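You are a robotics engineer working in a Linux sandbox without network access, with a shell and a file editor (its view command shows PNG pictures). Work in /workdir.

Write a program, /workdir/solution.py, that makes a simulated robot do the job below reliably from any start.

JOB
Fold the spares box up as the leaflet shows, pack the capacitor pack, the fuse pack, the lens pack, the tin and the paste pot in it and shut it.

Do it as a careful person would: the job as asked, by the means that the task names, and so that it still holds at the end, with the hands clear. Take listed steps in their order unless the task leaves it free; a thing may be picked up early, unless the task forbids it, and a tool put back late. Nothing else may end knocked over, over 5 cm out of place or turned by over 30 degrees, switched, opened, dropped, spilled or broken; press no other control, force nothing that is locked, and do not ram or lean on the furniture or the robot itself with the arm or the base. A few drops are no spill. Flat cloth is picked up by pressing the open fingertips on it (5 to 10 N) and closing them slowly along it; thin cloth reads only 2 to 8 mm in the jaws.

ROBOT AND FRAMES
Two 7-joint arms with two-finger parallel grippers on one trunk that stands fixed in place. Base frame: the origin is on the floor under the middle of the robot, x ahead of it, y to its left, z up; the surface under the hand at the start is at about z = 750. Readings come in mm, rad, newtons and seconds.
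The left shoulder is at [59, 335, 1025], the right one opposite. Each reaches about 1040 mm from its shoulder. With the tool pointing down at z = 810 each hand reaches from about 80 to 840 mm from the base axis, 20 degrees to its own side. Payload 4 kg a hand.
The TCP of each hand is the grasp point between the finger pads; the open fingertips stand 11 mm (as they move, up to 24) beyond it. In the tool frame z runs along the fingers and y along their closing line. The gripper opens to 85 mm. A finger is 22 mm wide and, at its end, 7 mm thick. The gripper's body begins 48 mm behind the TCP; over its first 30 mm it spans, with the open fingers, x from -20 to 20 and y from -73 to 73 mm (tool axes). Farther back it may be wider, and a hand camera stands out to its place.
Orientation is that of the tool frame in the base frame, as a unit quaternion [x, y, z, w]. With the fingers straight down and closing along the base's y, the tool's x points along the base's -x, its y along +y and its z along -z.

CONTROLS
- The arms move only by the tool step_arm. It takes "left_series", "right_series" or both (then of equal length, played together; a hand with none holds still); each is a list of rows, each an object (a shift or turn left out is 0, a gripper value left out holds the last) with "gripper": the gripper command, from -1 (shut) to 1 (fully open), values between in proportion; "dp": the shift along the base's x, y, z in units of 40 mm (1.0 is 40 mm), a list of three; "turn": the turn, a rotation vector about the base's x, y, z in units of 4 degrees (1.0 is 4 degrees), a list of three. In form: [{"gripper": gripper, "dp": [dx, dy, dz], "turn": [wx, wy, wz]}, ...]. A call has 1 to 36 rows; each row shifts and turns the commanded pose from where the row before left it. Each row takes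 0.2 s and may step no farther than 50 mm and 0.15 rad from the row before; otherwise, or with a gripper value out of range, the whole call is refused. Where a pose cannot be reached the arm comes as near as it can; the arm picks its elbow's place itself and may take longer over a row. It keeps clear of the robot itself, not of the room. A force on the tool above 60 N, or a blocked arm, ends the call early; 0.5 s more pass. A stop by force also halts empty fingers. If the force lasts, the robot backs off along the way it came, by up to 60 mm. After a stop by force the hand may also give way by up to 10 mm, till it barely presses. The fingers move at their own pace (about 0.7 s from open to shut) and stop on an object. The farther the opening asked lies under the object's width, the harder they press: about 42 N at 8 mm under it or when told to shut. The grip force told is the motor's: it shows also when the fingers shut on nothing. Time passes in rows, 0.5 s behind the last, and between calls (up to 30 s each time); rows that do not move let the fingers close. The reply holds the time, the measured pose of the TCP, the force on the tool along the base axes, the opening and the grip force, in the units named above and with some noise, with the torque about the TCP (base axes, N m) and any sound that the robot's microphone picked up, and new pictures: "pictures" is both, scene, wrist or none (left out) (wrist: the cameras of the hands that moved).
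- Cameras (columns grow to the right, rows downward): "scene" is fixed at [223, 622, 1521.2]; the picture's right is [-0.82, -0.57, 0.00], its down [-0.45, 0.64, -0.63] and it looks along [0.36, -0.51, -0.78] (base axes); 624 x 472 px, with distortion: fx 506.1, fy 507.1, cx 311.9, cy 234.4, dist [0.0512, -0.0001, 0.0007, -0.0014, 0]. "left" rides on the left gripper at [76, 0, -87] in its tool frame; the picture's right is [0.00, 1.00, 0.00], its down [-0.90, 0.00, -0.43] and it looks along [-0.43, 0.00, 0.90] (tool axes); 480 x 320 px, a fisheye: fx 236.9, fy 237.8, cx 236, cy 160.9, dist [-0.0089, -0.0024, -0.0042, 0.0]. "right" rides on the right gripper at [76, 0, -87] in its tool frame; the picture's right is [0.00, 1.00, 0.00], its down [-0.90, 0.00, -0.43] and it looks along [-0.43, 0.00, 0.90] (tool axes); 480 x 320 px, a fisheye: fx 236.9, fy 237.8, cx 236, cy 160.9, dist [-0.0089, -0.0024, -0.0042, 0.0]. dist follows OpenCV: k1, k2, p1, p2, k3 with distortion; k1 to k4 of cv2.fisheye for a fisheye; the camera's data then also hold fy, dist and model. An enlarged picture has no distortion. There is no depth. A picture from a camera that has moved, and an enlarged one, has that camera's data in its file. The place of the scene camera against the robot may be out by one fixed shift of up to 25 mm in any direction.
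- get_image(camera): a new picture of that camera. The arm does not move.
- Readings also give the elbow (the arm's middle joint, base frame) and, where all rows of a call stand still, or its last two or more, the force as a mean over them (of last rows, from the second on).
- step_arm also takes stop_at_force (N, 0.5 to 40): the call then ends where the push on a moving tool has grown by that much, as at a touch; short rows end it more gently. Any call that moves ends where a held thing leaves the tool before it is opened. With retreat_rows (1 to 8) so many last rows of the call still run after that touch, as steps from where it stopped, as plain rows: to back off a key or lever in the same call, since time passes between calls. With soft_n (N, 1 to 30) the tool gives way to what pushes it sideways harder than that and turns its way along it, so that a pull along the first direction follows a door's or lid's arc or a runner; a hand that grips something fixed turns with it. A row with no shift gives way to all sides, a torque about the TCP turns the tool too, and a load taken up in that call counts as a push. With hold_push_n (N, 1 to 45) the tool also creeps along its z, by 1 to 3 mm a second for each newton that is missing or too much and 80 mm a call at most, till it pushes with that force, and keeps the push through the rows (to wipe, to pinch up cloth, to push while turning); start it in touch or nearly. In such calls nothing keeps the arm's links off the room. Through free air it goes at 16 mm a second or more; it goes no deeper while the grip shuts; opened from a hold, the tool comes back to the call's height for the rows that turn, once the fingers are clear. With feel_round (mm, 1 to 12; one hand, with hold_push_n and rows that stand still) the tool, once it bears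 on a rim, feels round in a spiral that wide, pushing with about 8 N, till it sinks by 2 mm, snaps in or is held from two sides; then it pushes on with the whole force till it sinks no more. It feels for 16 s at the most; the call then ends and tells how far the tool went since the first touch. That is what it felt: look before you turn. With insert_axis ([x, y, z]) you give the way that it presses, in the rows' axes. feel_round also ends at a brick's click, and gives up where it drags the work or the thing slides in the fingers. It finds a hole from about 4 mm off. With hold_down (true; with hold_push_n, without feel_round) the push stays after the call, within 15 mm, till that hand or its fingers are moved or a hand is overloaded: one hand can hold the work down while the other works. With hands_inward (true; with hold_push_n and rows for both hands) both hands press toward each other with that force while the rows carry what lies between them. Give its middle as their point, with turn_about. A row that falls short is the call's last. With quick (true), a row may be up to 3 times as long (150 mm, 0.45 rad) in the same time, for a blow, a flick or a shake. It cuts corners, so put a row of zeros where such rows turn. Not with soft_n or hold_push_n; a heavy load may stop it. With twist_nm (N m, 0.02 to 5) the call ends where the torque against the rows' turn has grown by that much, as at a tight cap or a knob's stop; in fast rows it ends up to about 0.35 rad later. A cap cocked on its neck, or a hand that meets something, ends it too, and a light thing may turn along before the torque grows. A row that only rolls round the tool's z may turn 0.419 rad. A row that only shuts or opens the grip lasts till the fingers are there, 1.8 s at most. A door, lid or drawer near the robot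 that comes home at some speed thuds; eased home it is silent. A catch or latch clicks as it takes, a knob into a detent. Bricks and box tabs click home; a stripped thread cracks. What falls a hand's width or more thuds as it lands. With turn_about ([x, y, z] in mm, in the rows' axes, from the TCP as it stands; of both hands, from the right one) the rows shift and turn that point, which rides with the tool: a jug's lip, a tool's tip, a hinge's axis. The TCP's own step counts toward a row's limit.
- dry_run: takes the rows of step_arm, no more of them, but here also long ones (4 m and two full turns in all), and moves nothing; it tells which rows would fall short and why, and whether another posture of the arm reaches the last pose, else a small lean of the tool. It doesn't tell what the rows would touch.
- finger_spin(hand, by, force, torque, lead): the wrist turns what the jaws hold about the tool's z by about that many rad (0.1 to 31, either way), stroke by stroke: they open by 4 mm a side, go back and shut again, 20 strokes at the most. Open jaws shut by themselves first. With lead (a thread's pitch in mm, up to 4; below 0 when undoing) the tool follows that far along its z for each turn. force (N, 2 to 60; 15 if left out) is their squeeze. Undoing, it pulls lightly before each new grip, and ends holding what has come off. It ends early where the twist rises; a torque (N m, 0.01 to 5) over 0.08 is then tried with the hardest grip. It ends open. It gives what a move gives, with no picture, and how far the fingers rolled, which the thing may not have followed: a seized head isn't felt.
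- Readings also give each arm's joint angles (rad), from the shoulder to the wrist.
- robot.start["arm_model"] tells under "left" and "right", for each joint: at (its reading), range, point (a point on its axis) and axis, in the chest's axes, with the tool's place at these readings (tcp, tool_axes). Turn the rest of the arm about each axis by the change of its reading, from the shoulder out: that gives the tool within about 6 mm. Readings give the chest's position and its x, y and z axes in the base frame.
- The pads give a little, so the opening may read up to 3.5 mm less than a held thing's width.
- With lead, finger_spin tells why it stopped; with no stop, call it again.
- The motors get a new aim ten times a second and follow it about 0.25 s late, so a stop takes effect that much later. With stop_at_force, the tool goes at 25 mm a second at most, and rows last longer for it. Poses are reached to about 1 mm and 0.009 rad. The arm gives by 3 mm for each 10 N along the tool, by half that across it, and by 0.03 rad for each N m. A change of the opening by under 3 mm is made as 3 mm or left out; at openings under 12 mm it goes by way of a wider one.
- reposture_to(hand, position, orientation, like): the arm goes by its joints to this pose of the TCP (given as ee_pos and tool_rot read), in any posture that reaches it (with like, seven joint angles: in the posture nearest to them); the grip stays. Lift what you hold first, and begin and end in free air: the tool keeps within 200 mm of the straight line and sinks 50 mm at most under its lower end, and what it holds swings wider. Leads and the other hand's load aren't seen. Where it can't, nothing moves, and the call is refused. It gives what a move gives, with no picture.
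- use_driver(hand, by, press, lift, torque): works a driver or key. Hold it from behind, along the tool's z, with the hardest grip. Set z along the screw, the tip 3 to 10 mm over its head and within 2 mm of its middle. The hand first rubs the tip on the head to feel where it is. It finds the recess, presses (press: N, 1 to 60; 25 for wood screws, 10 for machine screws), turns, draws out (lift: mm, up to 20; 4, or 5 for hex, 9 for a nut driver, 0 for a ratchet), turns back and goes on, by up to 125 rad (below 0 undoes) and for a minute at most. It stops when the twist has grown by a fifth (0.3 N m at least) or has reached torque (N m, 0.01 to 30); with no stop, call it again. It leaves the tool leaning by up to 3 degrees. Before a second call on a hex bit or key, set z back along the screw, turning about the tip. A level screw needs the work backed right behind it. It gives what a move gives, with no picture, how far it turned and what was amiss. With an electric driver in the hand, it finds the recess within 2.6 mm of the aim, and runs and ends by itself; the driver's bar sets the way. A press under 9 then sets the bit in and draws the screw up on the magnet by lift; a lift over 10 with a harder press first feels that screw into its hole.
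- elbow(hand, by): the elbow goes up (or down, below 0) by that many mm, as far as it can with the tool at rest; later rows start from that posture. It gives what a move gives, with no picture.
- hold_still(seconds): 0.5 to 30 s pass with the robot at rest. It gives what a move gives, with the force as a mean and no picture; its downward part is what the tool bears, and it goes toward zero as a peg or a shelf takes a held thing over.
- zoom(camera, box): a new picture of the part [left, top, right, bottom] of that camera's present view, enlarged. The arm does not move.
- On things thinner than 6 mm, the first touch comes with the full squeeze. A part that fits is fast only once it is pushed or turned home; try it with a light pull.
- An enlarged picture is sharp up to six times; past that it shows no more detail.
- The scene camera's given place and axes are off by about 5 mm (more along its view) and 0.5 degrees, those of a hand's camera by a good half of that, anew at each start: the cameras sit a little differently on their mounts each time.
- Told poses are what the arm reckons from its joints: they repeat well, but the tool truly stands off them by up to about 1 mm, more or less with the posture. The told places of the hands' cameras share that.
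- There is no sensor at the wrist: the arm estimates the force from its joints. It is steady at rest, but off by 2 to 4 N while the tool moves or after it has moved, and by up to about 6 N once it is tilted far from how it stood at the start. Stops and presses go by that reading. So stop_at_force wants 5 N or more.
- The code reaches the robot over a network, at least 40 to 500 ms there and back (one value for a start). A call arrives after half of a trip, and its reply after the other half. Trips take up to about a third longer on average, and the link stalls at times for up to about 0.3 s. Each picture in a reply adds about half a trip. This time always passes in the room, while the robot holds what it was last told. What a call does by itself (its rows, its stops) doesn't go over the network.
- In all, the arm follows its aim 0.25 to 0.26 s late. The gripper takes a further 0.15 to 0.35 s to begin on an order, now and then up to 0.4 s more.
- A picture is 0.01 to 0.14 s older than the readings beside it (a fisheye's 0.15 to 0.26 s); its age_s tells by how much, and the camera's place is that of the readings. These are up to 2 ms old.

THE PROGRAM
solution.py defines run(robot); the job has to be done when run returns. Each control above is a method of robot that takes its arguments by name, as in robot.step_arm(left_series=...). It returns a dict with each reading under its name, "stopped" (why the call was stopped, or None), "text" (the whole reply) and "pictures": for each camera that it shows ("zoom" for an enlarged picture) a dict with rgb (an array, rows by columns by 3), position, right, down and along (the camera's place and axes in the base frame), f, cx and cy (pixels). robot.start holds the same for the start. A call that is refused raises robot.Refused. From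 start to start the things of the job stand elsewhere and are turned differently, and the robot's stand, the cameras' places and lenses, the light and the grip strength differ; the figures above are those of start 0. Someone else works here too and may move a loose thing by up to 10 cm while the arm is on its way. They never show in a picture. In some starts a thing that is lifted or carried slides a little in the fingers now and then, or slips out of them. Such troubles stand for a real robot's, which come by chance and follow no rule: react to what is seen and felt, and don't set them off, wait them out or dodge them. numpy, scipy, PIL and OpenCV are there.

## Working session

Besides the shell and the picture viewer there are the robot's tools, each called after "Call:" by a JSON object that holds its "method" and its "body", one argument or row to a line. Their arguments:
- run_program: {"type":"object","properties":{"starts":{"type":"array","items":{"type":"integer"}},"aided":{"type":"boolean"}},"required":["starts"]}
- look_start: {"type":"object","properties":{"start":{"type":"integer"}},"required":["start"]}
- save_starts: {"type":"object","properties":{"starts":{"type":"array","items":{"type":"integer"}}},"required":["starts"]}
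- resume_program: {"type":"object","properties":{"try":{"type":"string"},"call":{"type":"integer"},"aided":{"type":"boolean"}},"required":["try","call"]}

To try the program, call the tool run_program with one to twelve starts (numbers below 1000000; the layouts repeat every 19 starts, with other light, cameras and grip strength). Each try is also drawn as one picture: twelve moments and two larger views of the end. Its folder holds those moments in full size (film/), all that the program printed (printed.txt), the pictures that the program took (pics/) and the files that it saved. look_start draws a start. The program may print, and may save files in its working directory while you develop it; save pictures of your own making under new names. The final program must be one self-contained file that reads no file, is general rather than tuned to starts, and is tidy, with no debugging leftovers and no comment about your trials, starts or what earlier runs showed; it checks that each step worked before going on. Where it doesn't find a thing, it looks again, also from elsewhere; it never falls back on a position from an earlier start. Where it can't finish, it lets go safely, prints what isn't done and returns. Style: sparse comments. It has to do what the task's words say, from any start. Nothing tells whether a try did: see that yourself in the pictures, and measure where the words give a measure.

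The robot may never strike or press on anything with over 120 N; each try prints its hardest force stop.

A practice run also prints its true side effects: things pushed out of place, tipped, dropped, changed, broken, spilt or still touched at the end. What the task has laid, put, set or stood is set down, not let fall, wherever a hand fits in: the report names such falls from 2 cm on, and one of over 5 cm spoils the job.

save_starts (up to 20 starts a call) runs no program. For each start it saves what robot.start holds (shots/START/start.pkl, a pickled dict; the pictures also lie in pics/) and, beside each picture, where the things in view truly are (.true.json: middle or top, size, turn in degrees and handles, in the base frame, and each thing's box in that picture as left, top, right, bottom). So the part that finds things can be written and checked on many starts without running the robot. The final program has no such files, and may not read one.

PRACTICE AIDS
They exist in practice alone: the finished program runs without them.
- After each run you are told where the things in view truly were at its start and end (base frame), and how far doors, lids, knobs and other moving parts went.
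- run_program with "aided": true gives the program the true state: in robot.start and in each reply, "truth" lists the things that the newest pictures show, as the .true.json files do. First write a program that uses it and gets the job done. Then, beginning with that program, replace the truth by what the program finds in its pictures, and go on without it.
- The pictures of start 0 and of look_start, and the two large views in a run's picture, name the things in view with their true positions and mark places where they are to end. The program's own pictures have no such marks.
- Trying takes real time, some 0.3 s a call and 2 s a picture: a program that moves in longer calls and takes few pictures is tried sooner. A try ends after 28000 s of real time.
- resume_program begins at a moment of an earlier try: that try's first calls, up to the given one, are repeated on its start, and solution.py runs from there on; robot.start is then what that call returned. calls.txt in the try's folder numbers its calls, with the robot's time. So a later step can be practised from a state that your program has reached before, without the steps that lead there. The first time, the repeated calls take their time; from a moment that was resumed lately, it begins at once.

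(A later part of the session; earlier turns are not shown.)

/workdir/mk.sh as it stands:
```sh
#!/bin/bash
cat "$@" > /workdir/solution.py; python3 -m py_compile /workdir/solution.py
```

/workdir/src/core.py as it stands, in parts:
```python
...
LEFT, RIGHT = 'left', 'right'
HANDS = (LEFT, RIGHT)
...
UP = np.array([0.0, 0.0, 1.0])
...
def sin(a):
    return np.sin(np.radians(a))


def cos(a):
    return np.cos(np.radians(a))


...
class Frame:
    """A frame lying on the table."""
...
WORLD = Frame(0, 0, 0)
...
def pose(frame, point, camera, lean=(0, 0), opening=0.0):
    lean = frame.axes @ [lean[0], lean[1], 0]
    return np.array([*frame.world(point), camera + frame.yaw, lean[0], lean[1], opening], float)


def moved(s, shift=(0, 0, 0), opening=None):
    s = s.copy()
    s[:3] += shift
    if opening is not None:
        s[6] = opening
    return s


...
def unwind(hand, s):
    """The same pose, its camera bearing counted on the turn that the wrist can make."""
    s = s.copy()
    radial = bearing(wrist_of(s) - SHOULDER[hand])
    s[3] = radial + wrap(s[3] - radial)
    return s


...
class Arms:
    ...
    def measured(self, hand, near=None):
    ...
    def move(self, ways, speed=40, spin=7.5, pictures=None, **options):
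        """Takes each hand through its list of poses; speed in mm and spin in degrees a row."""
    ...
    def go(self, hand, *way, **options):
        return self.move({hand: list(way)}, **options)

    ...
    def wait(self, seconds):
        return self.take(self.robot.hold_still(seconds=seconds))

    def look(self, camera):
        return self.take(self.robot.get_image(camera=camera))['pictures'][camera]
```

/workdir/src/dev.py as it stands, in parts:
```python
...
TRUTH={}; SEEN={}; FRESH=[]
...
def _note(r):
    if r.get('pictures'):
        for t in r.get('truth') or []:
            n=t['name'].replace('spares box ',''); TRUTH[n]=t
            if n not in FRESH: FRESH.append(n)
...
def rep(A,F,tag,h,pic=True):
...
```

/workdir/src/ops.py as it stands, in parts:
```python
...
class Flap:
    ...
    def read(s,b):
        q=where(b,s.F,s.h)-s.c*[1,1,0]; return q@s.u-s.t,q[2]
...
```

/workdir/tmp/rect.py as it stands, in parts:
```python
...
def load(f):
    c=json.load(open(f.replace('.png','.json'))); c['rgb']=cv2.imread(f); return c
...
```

```bash
cd /workdir; sed -n '218,245p' runs/037_start9/calls.txt | tr '\n' ';'; cat > exp/f19.py <<'E'
DEBUG=True
def run(robot):
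    A=Arms(robot); F=Frame(429.5,139.7,-33.3)
    def K(y,z,lean=22): return pose(F,(0,y+11*cos(lean),z-11*sin(lean)),90,(0,lean))
    def J(y,z,lean=8): return pose(F,(0,y-11*cos(lean),z-11*sin(lean)),90,(0,-lean))
    def lid(al,s,gap=0,lean=28): return K(71.5-s*cos(al)+(1.5+gap)*sin(al),46.5+s*sin(al)+(1.5+gap)*cos(al),lean)
    A.goal[LEFT]=unwind(LEFT,moved(lid(28,17,-3),-6*UP))
    def flap(al,th,r=19,push=0):
        d=th-al
        y=72.5-133*cos(al)-r*cos(d)-1.5*sin(d); z=46.5+133*sin(al)-r*sin(d)+1.5*cos(d)
        c=np.array([71.5-y,46.5-z]); c=c/np.linalg.norm(c)*push
        return J(y+c[0],z+c[1])
    A.go(RIGHT,moved(flap(28,48),8*UP))
    A.go(RIGHT,flap(28,48),flap(26,48),speed=5); rep(A,F,'touch',RIGHT)
    A.go(RIGHT,*[flap(26,t,push=p) for t,p in ((50,2),(60,3),(75,3))],speed=4); rep(A,F,'75',RIGHT)
    A.go(RIGHT,*[flap(25,t,push=p) for t,p in ((90,3),(104,3))],speed=4); rep(A,F,'104',RIGHT)
    A.go(RIGHT,*[flap(a,104,push=3) for a in (20,17,14)],flap(10,100,push=3),speed=4); rep(A,F,'in',RIGHT)
    A.go(RIGHT,moved(A.goal[RIGHT],F.axes@[0,-12,1]),speed=6); rep(A,F,'off',RIGHT)
    A.go(RIGHT,J(-70,85),J(-42,82),speed=20); rep(A,F,'over',RIGHT)
    A.go(RIGHT,J(-42,70),J(-43,60),speed=6); rep(A,F,'half',RIGHT)
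    A.go(RIGHT,J(-44,50),J(-44,44),speed=4,stop_at_force=20); rep(A,F,'shut',RIGHT)
    A.wait(3)
    A.go(LEFT,lid(28,17,8),lid(0,-40,90)); rep(A,F,'L off',RIGHT)
    A.go(RIGHT,J(-44,55),J(-80,130)); rep(A,F,'free',RIGHT); A.wait(10); rep(A,F,'free',RIGHT); A.wait(20); rep(A,F,'free',RIGHT)
E
./mk.sh src/core.py src/dev.py src/fold.py exp/f19.py
```

```text
218 329.0 s get_image;219 334.8 s step_arm;220 336.1 s step_arm;221 336.9 s step_arm;222 337.0 s get_image;223 341.1 s step_arm;224 341.2 s get_image;225 343.9 s step_arm;226 344.0 s get_image;227 345.9 s step_arm;228 346.0 s get_image;229 346.2 s get_image;230 347.4 s step_arm;231 347.6 s get_image;232 348.6 s step_arm;233 348.7 s get_image;234 348.9 s get_image;235 353.1 s step_arm;236 353.2 s get_image;237 354.9 s step_arm;238 355.1 s get_image;239 356.7 s step_arm;240 356.9 s get_image;241 358.3 s step_arm;242 358.4 s get_image;243 360.5 s step_arm;244 360.6 s get_image;
```

Call:
{"method": "resume_program", "body": {
  "try": "037_start9",
  "call": 236,
  "aided": true
}}

```text
start 9: the program ran to its end; ended at 407 s after 26 calls; force stops 0; side effects: none; picture: runs/039_start9/film.png
truly, at the start (base frame, mm): spares box middle [425.0, 140.0, 752.0], turned -33.0 degrees; capacitor pack middle [446.0, -188.0, 767.0], turned -65.0 degrees; spares box inside top [426.0, 142.0, 753.0], turned -33.0 degrees; fuse pack middle [281.0, -240.0, 764.0], turned -58.0 degrees; lens pack middle [386.0, -255.0, 765.0], turned -67.0 degrees; tin middle [354.0, -196.0, 764.0], turned -56.0 degrees; paste pot middle [314.0, -301.0, 766.0], turned -56.0 degrees; spares box front wall middle [373.0, 62.0, 752.0], turned to -0.0 degrees (shut 90.0, open 0.0); spares box wall top middle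 [358.0, 40.0, 752.0], turned to -0.0 degrees (shut 90.0, open 0.0); spares box inner wall middle [344.0, 19.0, 752.0], turned to 0.0 degrees (shut 90.0, open 0.0); spares box right front ear middle [475.0, -9.0, 752.0], turned to -0.0 degrees (shut 90.0, open 0.0); spares box left front ear middle [268.0, 128.0, 752.0], turned to 0.0 degrees (shut 90.0, open 0.0); spares box right side middle [528.0, 72.0, 752.0], turned to -0.0 degrees (shut 90.0, open 0.0); spares box left side middle [321.0, 209.0, 752.0], turned to 0.0 degrees (shut 90.0, open 0.0); spares box back wall middle [477.0, 219.0, 752.0], turned to -0.0 degrees (shut 90.0, open 0.0); black parts tray middle [371.0, -227.0, 755.0], turned -62.0 degrees
truly, at the end (base frame, mm): capacitor pack middle [446.0, -188.0, 767.0], turned -65.0 degrees; spares box inside top [430.0, 140.0, 753.0], turned -34.0 degrees; fuse pack middle [281.0, -240.0, 764.0], turned -58.0 degrees; lens pack middle [386.0, -255.0, 765.0], turned -67.0 degrees; tin middle [354.0, -196.0, 764.0], turned -56.0 degrees; paste pot middle [314.0, -301.0, 766.0], turned -56.0 degrees; spares box wall top middle [391.0, 81.0, 797.0], turned to 83.5 degrees (shut 90.0, open 0.0); spares box lid flap middle [395.0, 88.0, 778.0], turned to 85.0 degrees (shut 90.0, open 0.0); spares box front wall middle [389.0, 78.0, 774.0], turned to 89.5 degrees (shut 90.0, open 0.0); spares box inner wall middle [393.0, 84.0, 775.0], turned to 97.0 degrees (shut 90.0, open 0.0); spares box back wall middle [469.0, 199.0, 774.0], turned to 87.2 degrees (shut 90.0, open 0.0); spares box lid middle [433.0, 144.0, 796.0], turned to 93.0 degrees (shut 90.0, open 0.0); spares box right lid wing middle [512.0, 88.0, 779.0], turned to 91.1 degrees (shut 90.0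, open 0.0); spares box left lid wing middle [351.0, 195.0, 779.0], turned to 91.6 degrees (shut 90.0, open 0.0); spares box right side middle [513.0, 82.0, 774.0], turned to 89.2 degrees (shut 90.0, open 0.0); spares box left side middle [344.0, 194.0, 774.0], turned to 89.9 degrees (shut 90.0, open 0.0)
truly, parts that move: spares box front wall turns from 90 (shut) to 0 (open) degrees: -0 at the start, -0 to 90.6 on the way, 89.5 at the end; spares box wall top turns from 90 (shut) to 0 (open) degrees: -0 at the start, -0 to 83.5 on the way, 83.5 at the end; spares box inner wall turns from 90 (shut) to 0 (open) degrees: 0 at the start, 0 to 98.1 on the way, 97 at the end; spares box right front ear turns from 90 (shut) to 0 (open) degrees: -0 at the start, -0 to -0 on the way, -0 at the end; spares box left front ear turns from 90 (shut) to 0 (open) degrees: 0 at the start, 0 to 0 on the way, 0 at the end; spares box right side turns from 90 (shut) to 0 (open) degrees: -0 at the start, -0 to 89.2 on the way, 89.2 at the end; spares box left side turns from 90 (shut) to 0 (open) degrees: 0 at the start, 0 to 90.1 on the way, 89.9 at the end; spares box back wall turns from 90 (shut) to 0 (open) degrees: -0 at the start, -0 to 90.6 on the way, 87.2 at the end
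touch t356 r[ -0.2 -76.2  97.6] F[-3.  -0.4  0.5] box 430 140 752/-33/0 Bwall=90 Fwall=89 Iwall=98 LBear=90 LLwing=92 lid=64 Lflap=47 RLwing=92 Wtop=81
75 t358 r[ -0.6 -70.   89.2] F[-1.7 -2.5  1.7] box 430 140 752/-33/0 Bwall=88 lid=67 Lflap=75
104 t359 r[ -0.3 -63.4  82.1] F[-1.1 -5.5  2.7] box 430 140 752/-33/0 Bwall=85 lid=71 Lflap=95
in t362 r[ -0.4 -69.6  48.4] F[ 0.6 -4.2  1.8] box 430 140 752/-34/0 lid=84
off t363 r[ -0.2 -79.3  49.5] F[0.1 0.6 0. ] box 430 140 752/-34/0 Lflap=91
over t365 r[ -0.3 -52.2  79.8] F[-0.6  0.7  0.6] box 430 140 752/-34/0 
half t367 r[ -0.7 -53.8  58.9] F[-0.2 -0.2  0.7] box 430 139 752/-34/0 Bwall=87 lid=89 Lflap=90
shut t368 r[ -0.7 -53.9  48.3] F[-0.7 -2.6 10.2] box 430 139 752/-34/0 lid=93 Lflap=85 Wtop=83
L off t374 r[ -0.8 -53.7  48.2] F[-1.3 -1.7 10.6] box 430 139 752/-34/0 Lside=90 Rside=89
free t375 r[ -0.8 -90.5 128.5] F[-1.2 -0.4 -0.3] box 429 138 752/-34/0 
free t386 r[ -0.8 -90.  128.3] F[-1.3  0.1 -0.1] box 429 138 752/-34/0 
free t407 r[ -0.8 -90.  128.3] F[-1.3  0.1 -0.1] box 429 138 752/-34/0
```

View /workdir/runs/039_start9/film.png

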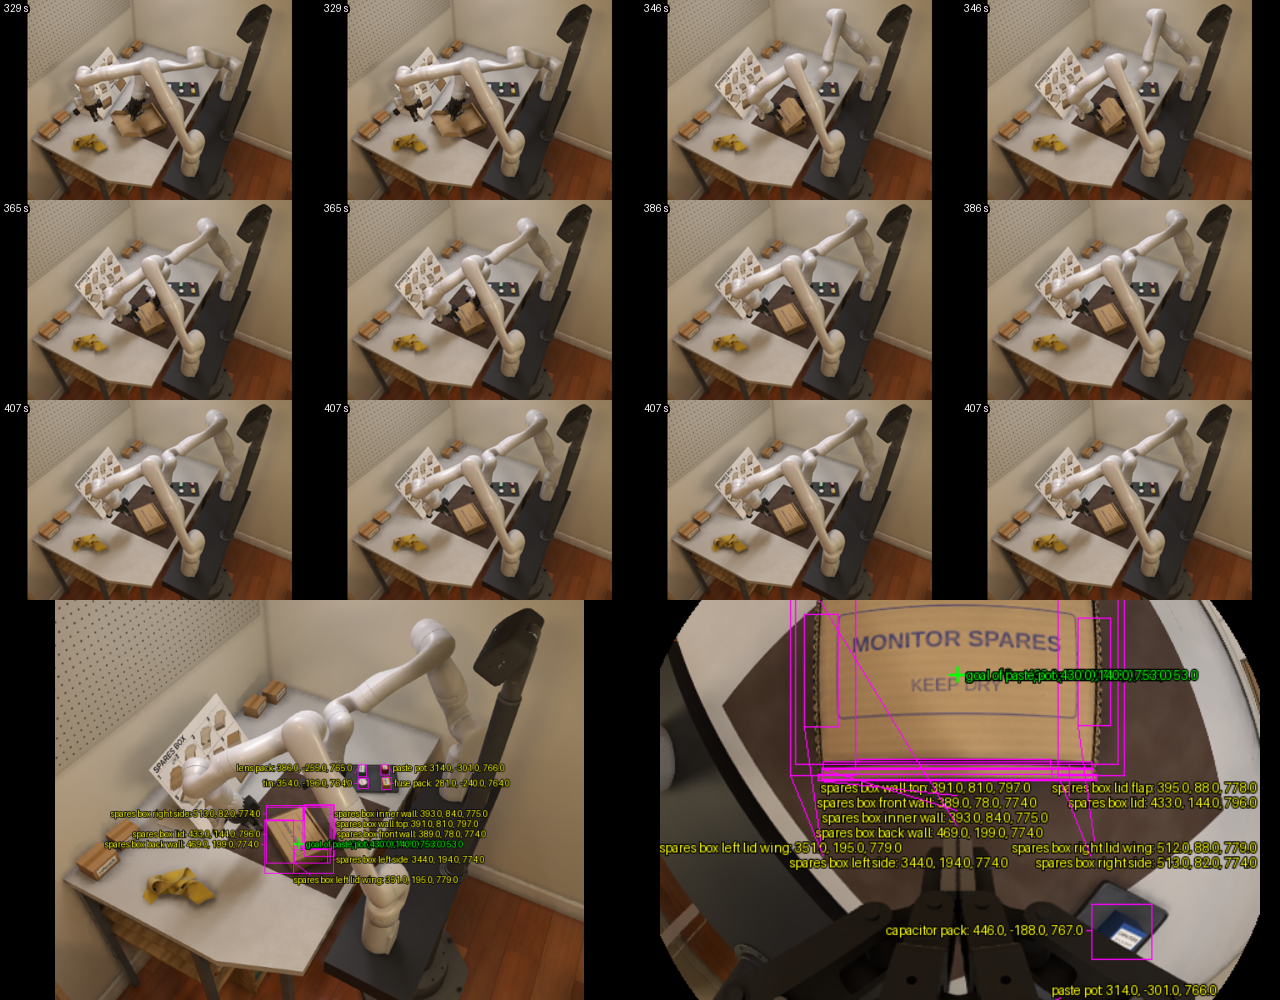

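```bash
cd /workdir
cat src/lib1.py | head -60; python3 - <<'E'
import json
print(open('/workdir/shots/9/pics/000_scene.json').read())
print(open('/workdir/shots/9/pics/000_left.json').read())
print(open('/workdir/shots/9/pics/000_right.true.json').read()[:1500])
E
```

```text
import numpy as np, cv2, re
from scipy.spatial.transform import Rotation as R
np.set_printoptions(precision=1,suppress=True,linewidth=200)
def rx(a): return R.from_euler('x',a,degrees=True)
def ry(a): return R.from_euler('y',a,degrees=True)
def rz(a): return R.from_euler('z',a,degrees=True)
def ext(w): return np.sqrt(57.5**2-(w/2-5.5)**2)-33
DOWN=R.from_quat([1,0,0,0])
AZ_MID={'left':330.,'right':30.}
class Frame:
    def __init__(s,x,y,yaw,z=750.):
        s.o=np.array([x,y,z],float); s.yaw=yaw; s.R=rz(yaw)
    def p(s,q): return s.o+s.R.apply(np.array(q,float))
    def inv(s,p): return s.R.inv().apply(np.array(p,float)-s.o)
WORLD=Frame(0,0,0,750)
def rot_of(s): return R.from_rotvec(np.radians([-s[5],s[4],0]))*rz(s[3])*DOWN
def tcp_of(s): return s[:3]-rot_of(s).apply([0,0,ext(s[6])])
def pose(F,h,q,az,lean=(0,0),w=0,off=(0,0)):
    """state: tip xyz, camera azimuth, lean xy (top of the hand leans that way), opening"""
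    a=(az+F.yaw-AZ_MID[h]+180)%360-180+AZ_MID[h]
    s=np.array([*F.p(q),a,*F.R.apply([*lean,0])[:2],w],float)
    s[:3]-=rot_of(s).apply([off[0],off[1],0])
    return s
class Bot:
    def __init__(s,robot):
        s.r=robot; s.st=robot.start; s.T={}; s.new=[]; s.note(s.st)
        s.cmd={h:s.meas(h) for h in ('left','right')}
        s.gw={h:s.cmd[h][6] for h in s.cmd}
    def meas(s,h):
        r=R.from_quat(s.st[h+'_tool_rot']); w=float(np.clip(s.st[h+'_grip_width'],0,85))
        up=-r.apply([0,0,1]); n=np.hypot(up[0],up[1]); lean=up[:2]/max(n,1e-9)*np.degrees(np.arctan2(n,up[2]))
        x=(R.from_rotvec(np.radians([-lean[1],lean[0],0])).inv()*r).apply([1,0,0])
        mid=s.cmd[h][3] if hasattr(s,'cmd') else AZ_MID[h]+(-60 if h=='left' else 60)*(s.st[h+'_joint angles'][6]/2)
        a=(np.degrees(np.arctan2(x[1],x[0]))-mid+180)%360-180+mid
        return np.array([*(np.array(s.st[h+'_ee_pos'])+r.apply([0,0,ext(w)])),a,*lean,w])
    def sync(s,h):
        m=s.meas(h); p=tcp_of(m); m[6]=s.cmd[h][6]; m[:3]+=p-tcp_of(m); s.cmd[h]=m
    def note(s,r):
        if 'left_ee_pos' in r: s.st=r
        for t in r.get('truth') or []:
            n=t['name'].replace('spares box ',''); s.T[n]=t
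            if r.get('pictures') and n not in s.new: s.new.append(n)
        return r
    def steps(s,a,b,v,w):
        return int(max(np.ceil(np.linalg.norm(tcp_of(b)-tcp_of(a))/v),np.ceil((abs(b[3]-a[3])+np.linalg.norm(b[4:6]-a[4:6]))/w),1))
    def go(s,left=None,right=None,v=40,w=7.5,pictures=None,**kw):
        W={h:[s.cmd[h]]+list(x) for h,x in (('left',left),('right',right)) if x is not None}
        m=max(len(x) for x in W.values())
        P={h:[] for h in W}
        for h in W: W[h]+=[W[h][-1]]*(m-len(W[h]))
        for i in range(m-1):
            n=max(s.steps(W[h][i],W[h][i+1],v,w) for h in W)
            for h in W: P[h]+=[W[h][i]+(W[h][i+1]-W[h][i])*k/n for k in range(1,n+1)]
        n=len(next(iter(P.values())))
        for k in range(0,n,36):
            a={}
            for h in P:
                rows=[]; c=s.cmd[h]
                for x in P[h][k:k+36]:
                    rows.append({'dp':list((tcp_of(x)-tcp_of(c))/40),'turn':list(np.degrees((rot_of(x)*rot_of(c).inv()).as_rotvec())/4),'gripper':float(np.clip(x[6]/42.5-1,-1,1))}); c=x
{"position": [-148.7, 1059.2, 2107.6], "right": [-0.8839, -0.4676, 0.0], "down": [-0.3392, 0.6413, -0.6882], "along": [0.3218, -0.6084, -0.7255], "f": 623.4, "cx": 311.9, "cy": 234.4, "fy": 624.6, "dist": [0.0512, -0.0001, 0.0007, -0.0014, 0], "model": "radial", "age_s": 0.065}
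{"position": [296.6, 48.3, 1117.0], "right": [-0.0034, 1.0, -0.0006], "down": [0.9026, 0.0034, 0.4304], "along": [0.4304, 0.0009, -0.9027], "f": 236.9, "cx": 236.0, "cy": 160.9, "fy": 237.8, "dist": [-0.0089, -0.0024, -0.0042, 0.0], "model": "fisheye", "age_s": 0.173}
{"time_s": 0.0, "things": [{"name": "spares box", "centre": [425.0, 140.0, 752.0], "size": [203.0, 143.0, 3.0], "yaw": -33.0, "tilt": 0, "foot_top_z": [750.0, 753.0], "box": [418, 15, 498, 148]}, {"name": "capacitor pack", "centre": [446.0, -188.0, 767.0], "size": [52.0, 34.0, 26.0], "yaw": -65.0, "tilt": 0, "foot_top_z": [754.0, 780.0], "box": [346, 62, 387, 101]}, {"name": "spares box inside", "top": [426.0, 142.0, 753.0], "size": [176.0, 106.0], "yaw": -33.0}, {"name": "fuse pack", "centre": [281.0, -240.0, 764.0], "size": [42.0, 26.0, 20.0], "yaw": -58.0, "tilt": 0, "foot_top_z": [754.0, 774.0], "box": [318, -40, 362, -2]}, {"name": "lens pack", "centre": [386.0, -255.0, 765.0], "size": [40.0, 28.0, 22.0], "yaw": -67.0, "tilt": 0, "foot_top_z": [754.0, 776.0], "box": [313, 21, 350, 54]}, {"name": "tin", "centre": [354.0, -196.0, 764.0], "size": [34.0, 34.0, 20.0], "yaw": -56.0, "tilt": 0, "foot_top_z": [754.0, 774.0], "box": [350, 11, 380, 40]}, {"name": "paste pot", "centre": [314.0, -301.0, 766.0], "size": [30.0, 30.0, 24.0], "yaw": -56.0, "tilt": 0, "foot_top_z": [754.0, 778.0], "box": [290, -23, 318, 2]}, {"name": "spares box front wall", "centre": [373.0, 62.0, 752.0], "moves": "turns", "axis": [-0.83, 0.55, 0.0], "pivot": [385.0, 81.0, 752.0], "now": -0.0, "shut_open": [90.0, 0.0], "box": [404, -3, 488, 119]}, {"name": "spares box wall top", "centre": [358.0, 40.0, 752.0], "moves": "turns", "axis": [-0.83, 0.55, 0.0], "pivot": [360.0, 43.0, 752.0], "now": -0.0, "shu
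```

```bash
cd /workdir; cat tmp/top.py; sed -n '/^def project/,/^def /p' src/lib1.py; python3 - <<'E'
import json,glob
import collections
S=collections.defaultdict(set)
for f in glob.glob('/workdir/shots/*/pics/*.true.json'):
    for t in json.load(open(f))['things']:
        S[t['name']].add((tuple(t.get('size',())),tuple(t.get('foot_top_z',()))))
for k,v in S.items(): print(k,v if len(v)<4 else len(v))
E
```

```text
import sys,json,pickle; sys.path.insert(0,'src')
from lib1 import *
def rectw(c,x0,x1,y0,y1,s,z=750):
    xs=np.arange(x1,x0,-s); ys=np.arange(y1,y0,-s)
    Y,X=np.meshgrid(ys,xs); P=np.stack([X,Y,0*X+z],-1)
    uv=project(c,P).astype(np.float32)
    return cv2.remap(np.ascontiguousarray(c['rgb'][...,::-1]),uv[...,0],uv[...,1],cv2.INTER_LINEAR)
if __name__=='__main__':
  ims=[]
  for s in range(19):
    d=pickle.load(open(f'shots/{s}/start.pkl','rb'))
    im=rectw(d['pictures']['scene'],100,1000,-500,750,3.2)
    for x in range(200,1000,200):
        for y in range(-400,750,200): cv2.circle(im,(int((750-y)/3.2),int((1000-x)/3.2)),2,(255,0,0) if y else (0,0,255),-1)
    cv2.putText(im,str(s),(5,25),0,0.9,(0,0,255),2); ims.append(im)
  ims.append(ims[0]*0)
  cv2.imwrite('tmp/a.png',np.vstack([np.hstack(ims[i:i+5]) for i in range(0,20,5)]))
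def project(cam,P):
    d=np.asarray(P,float)-np.array(cam['position'])
    x,y,z=d@np.array(cam['right']),d@np.array(cam['down']),d@np.array(cam['along'])
    k=cam.get('dist'); m=cam.get('model')
    if m=='fisheye':
        r=np.hypot(x,y)+1e-9; t=np.arctan2(r,z); t2=t*t
        td=t*(1+t2*(k[0]+t2*(k[1]+t2*(k[2]+t2*k[3])))); a,b=td*x/r,td*y/r
    else:
        z=np.maximum(z,1e-3); a,b=x/z,y/z
        if k is not None:
            r2=a*a+b*b; g=1+r2*(k[0]+r2*(k[1]+r2*k[4]))
            a,b=a*g+2*k[2]*a*b+k[3]*(r2+2*a*a),b*g+k[2]*(r2+2*b*b)+2*k[3]*a*b
    return np.stack([cam['cx']+cam['f']*a,cam['cy']+cam.get('fy',cam['f'])*b],-1)
L,Rr='left','right'
spares box {((203.0, 143.0, 3.0), (750.0, 753.0))}
capacitor pack {((52.0, 34.0, 26.0), (754.0, 780.0))}
spares box inside {((176.0, 106.0), ())}
fuse pack {((42.0, 26.0, 20.0), (754.0, 774.0))}
lens pack {((40.0, 28.0, 22.0), (754.0, 776.0))}
tin {((34.0, 34.0, 20.0), (754.0, 774.0))}
paste pot {((30.0, 30.0, 24.0), (754.0, 778.0))}
spares box lid {((), ())}
spares box lid flap {((), ())}
spares box right lid wing {((), ())}
spares box back wall {((), ())}
spares box right back ear {((), ())}
spares box left lid wing {((), ())}
spares box left back ear {((), ())}
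spares box right side {((), ())}
leaflet {((420.0, 193.0, 265.0), (750.0, 1015.0))}
black parts tray {((140.0, 260.0, 10.0), (750.0, 760.0))}
spares box front wall {((), ())}
spares box wall top {((), ())}
spares box left front ear {((), ())}
spares box inner wall {((), ())}
spares box left side {((), ())}
spares box right front ear {((), ())}
```

```bash
cd /workdir; python3 tmp/top.py; python3 - <<'E'
import json,glob
for s in range(19):
    T={}
    for f in glob.glob('/workdir/shots/%d/pics/*.true.json'%s):
        for t in json.load(open(f))['things']: T[t['name']]=t
    print(s,[(k[:8],T[k]['centre'][:2],T[k].get('yaw')) for k in T if k in('spares box','leaflet','black parts tray') or 'cloth' in k])
E
```

```text
0 [('spares b', [537.0, 205.0], -26.0)]
1 [('spares b', [515.0, 3.0], 12.0)]
2 [('spares b', [338.0, 40.0], -99.0), ('black pa', [419.0, -263.0], -59.0), ('leaflet', [833.0, -111.0], -97.0)]
3 [('spares b', [343.0, 129.0], -94.0), ('leaflet', [825.0, 142.0], -109.0)]
4 [('spares b', [565.0, 217.0], -49.0)]
5 [('spares b', [378.0, 228.0], -83.0), ('black pa', [526.0, -141.0], 57.0)]
6 [('spares b', [476.0, 196.0], -31.0), ('black pa', [508.0, -136.0], -102.0)]
7 [('spares b', [541.0, 219.0], -67.0), ('black pa', [618.0, -170.0], 125.0)]
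8 [('spares b', [543.0, 195.0], -102.0), ('black pa', [546.0, -94.0], 96.0)]
9 [('spares b', [425.0, 140.0], -33.0), ('black pa', [371.0, -227.0], -62.0)]
10 [('spares b', [509.0, 153.0], -91.0)]
11 [('spares b', [546.0, 248.0], 14.0), ('black pa', [468.0, -150.0], -173.0)]
12 [('spares b', [528.0, 169.0], 108.0), ('black pa', [542.0, -180.0], 175.0)]
13 [('spares b', [453.0, 224.0], -14.0)]
14 [('spares b', [571.0, 53.0], -42.0), ('black pa', [560.0, -284.0], -156.0)]
15 [('spares b', [499.0, 174.0], -70.0), ('black pa', [538.0, -118.0], -56.0)]
16 [('spares b', [497.0, 25.0], -90.0), ('black pa', [632.0, -238.0], 80.0)]
17 [('spares b', [582.0, 21.0], -68.0)]
18 [('spares b', [534.0, 122.0], 28.0)]
```

View /workdir/tmp/a.png

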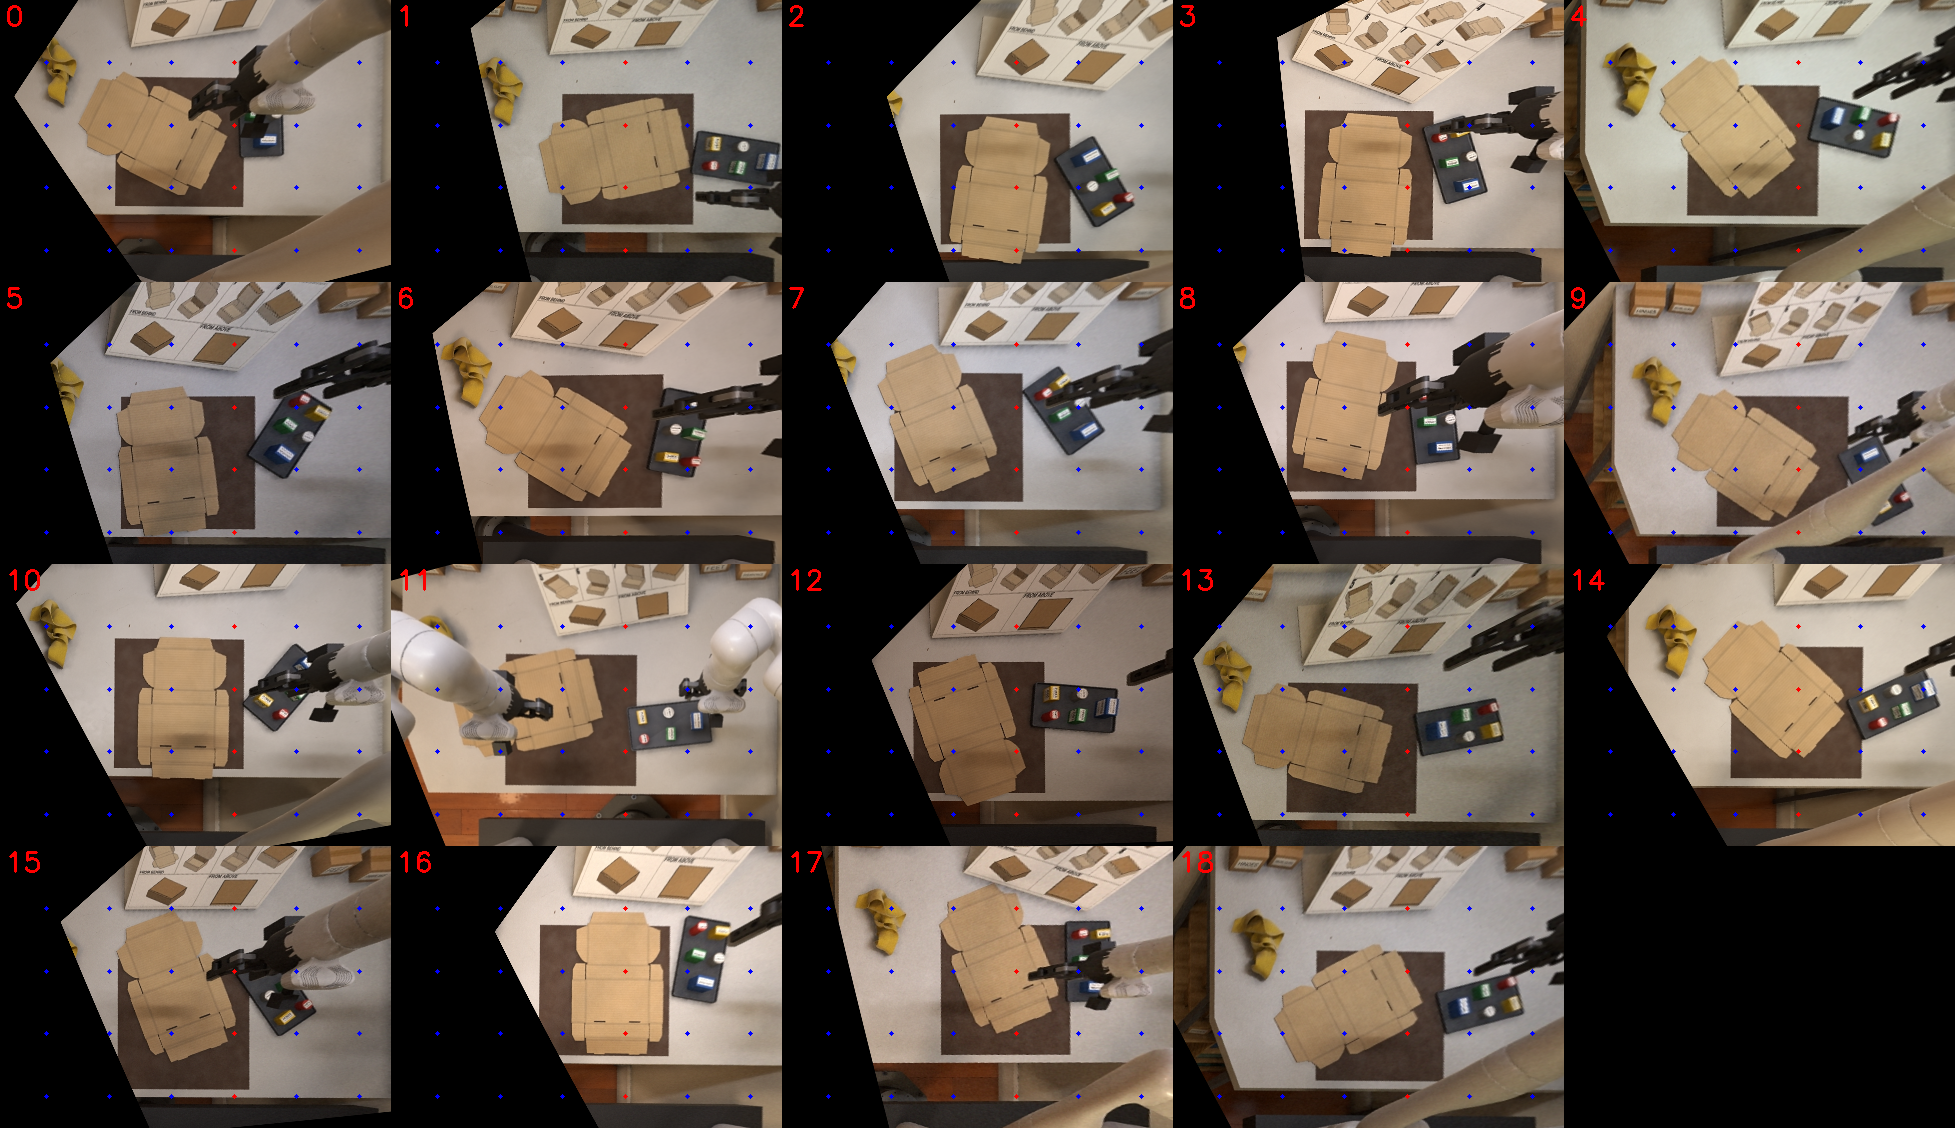

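```bash
cd /workdir; cat > exp/g1.py <<'E'
import pickle
def run(robot):
    A=Arms(robot); _note(robot.start); D=[]
    for l,r in (((430,260,290,-140),(430,-120,290,140)),((520,230,290,-70),(520,-60,290,70)),((560,270,260,0),(560,20,260,0)),((480,380,250,60),(480,-80,250,-60))):
        rp=A.move({h:[pose(WORLD,p[:3],p[3],opening=85)] for h,p in ((LEFT,l),(RIGHT,r))},pictures='wrist')
        D.append(dict(first=rp['pictures'],pics={c:A.look(c) for c in (LEFT,RIGHT,'scene')},poses={h:A.measured(h) for h in HANDS}))
    for w in (60,36,0):
        A.move({h:[moved(A.goal[h],opening=w)]*3 for h in HANDS})
        D.append(dict(pics={c:A.look(c) for c in (LEFT,RIGHT)},poses={h:A.measured(h) for h in HANDS}))
    pickle.dump((D,TRUTH),open('survey.pkl','wb'))
E
./mk.sh src/core.py src/dev.py exp/g1.py
```

```text
(no output)
```

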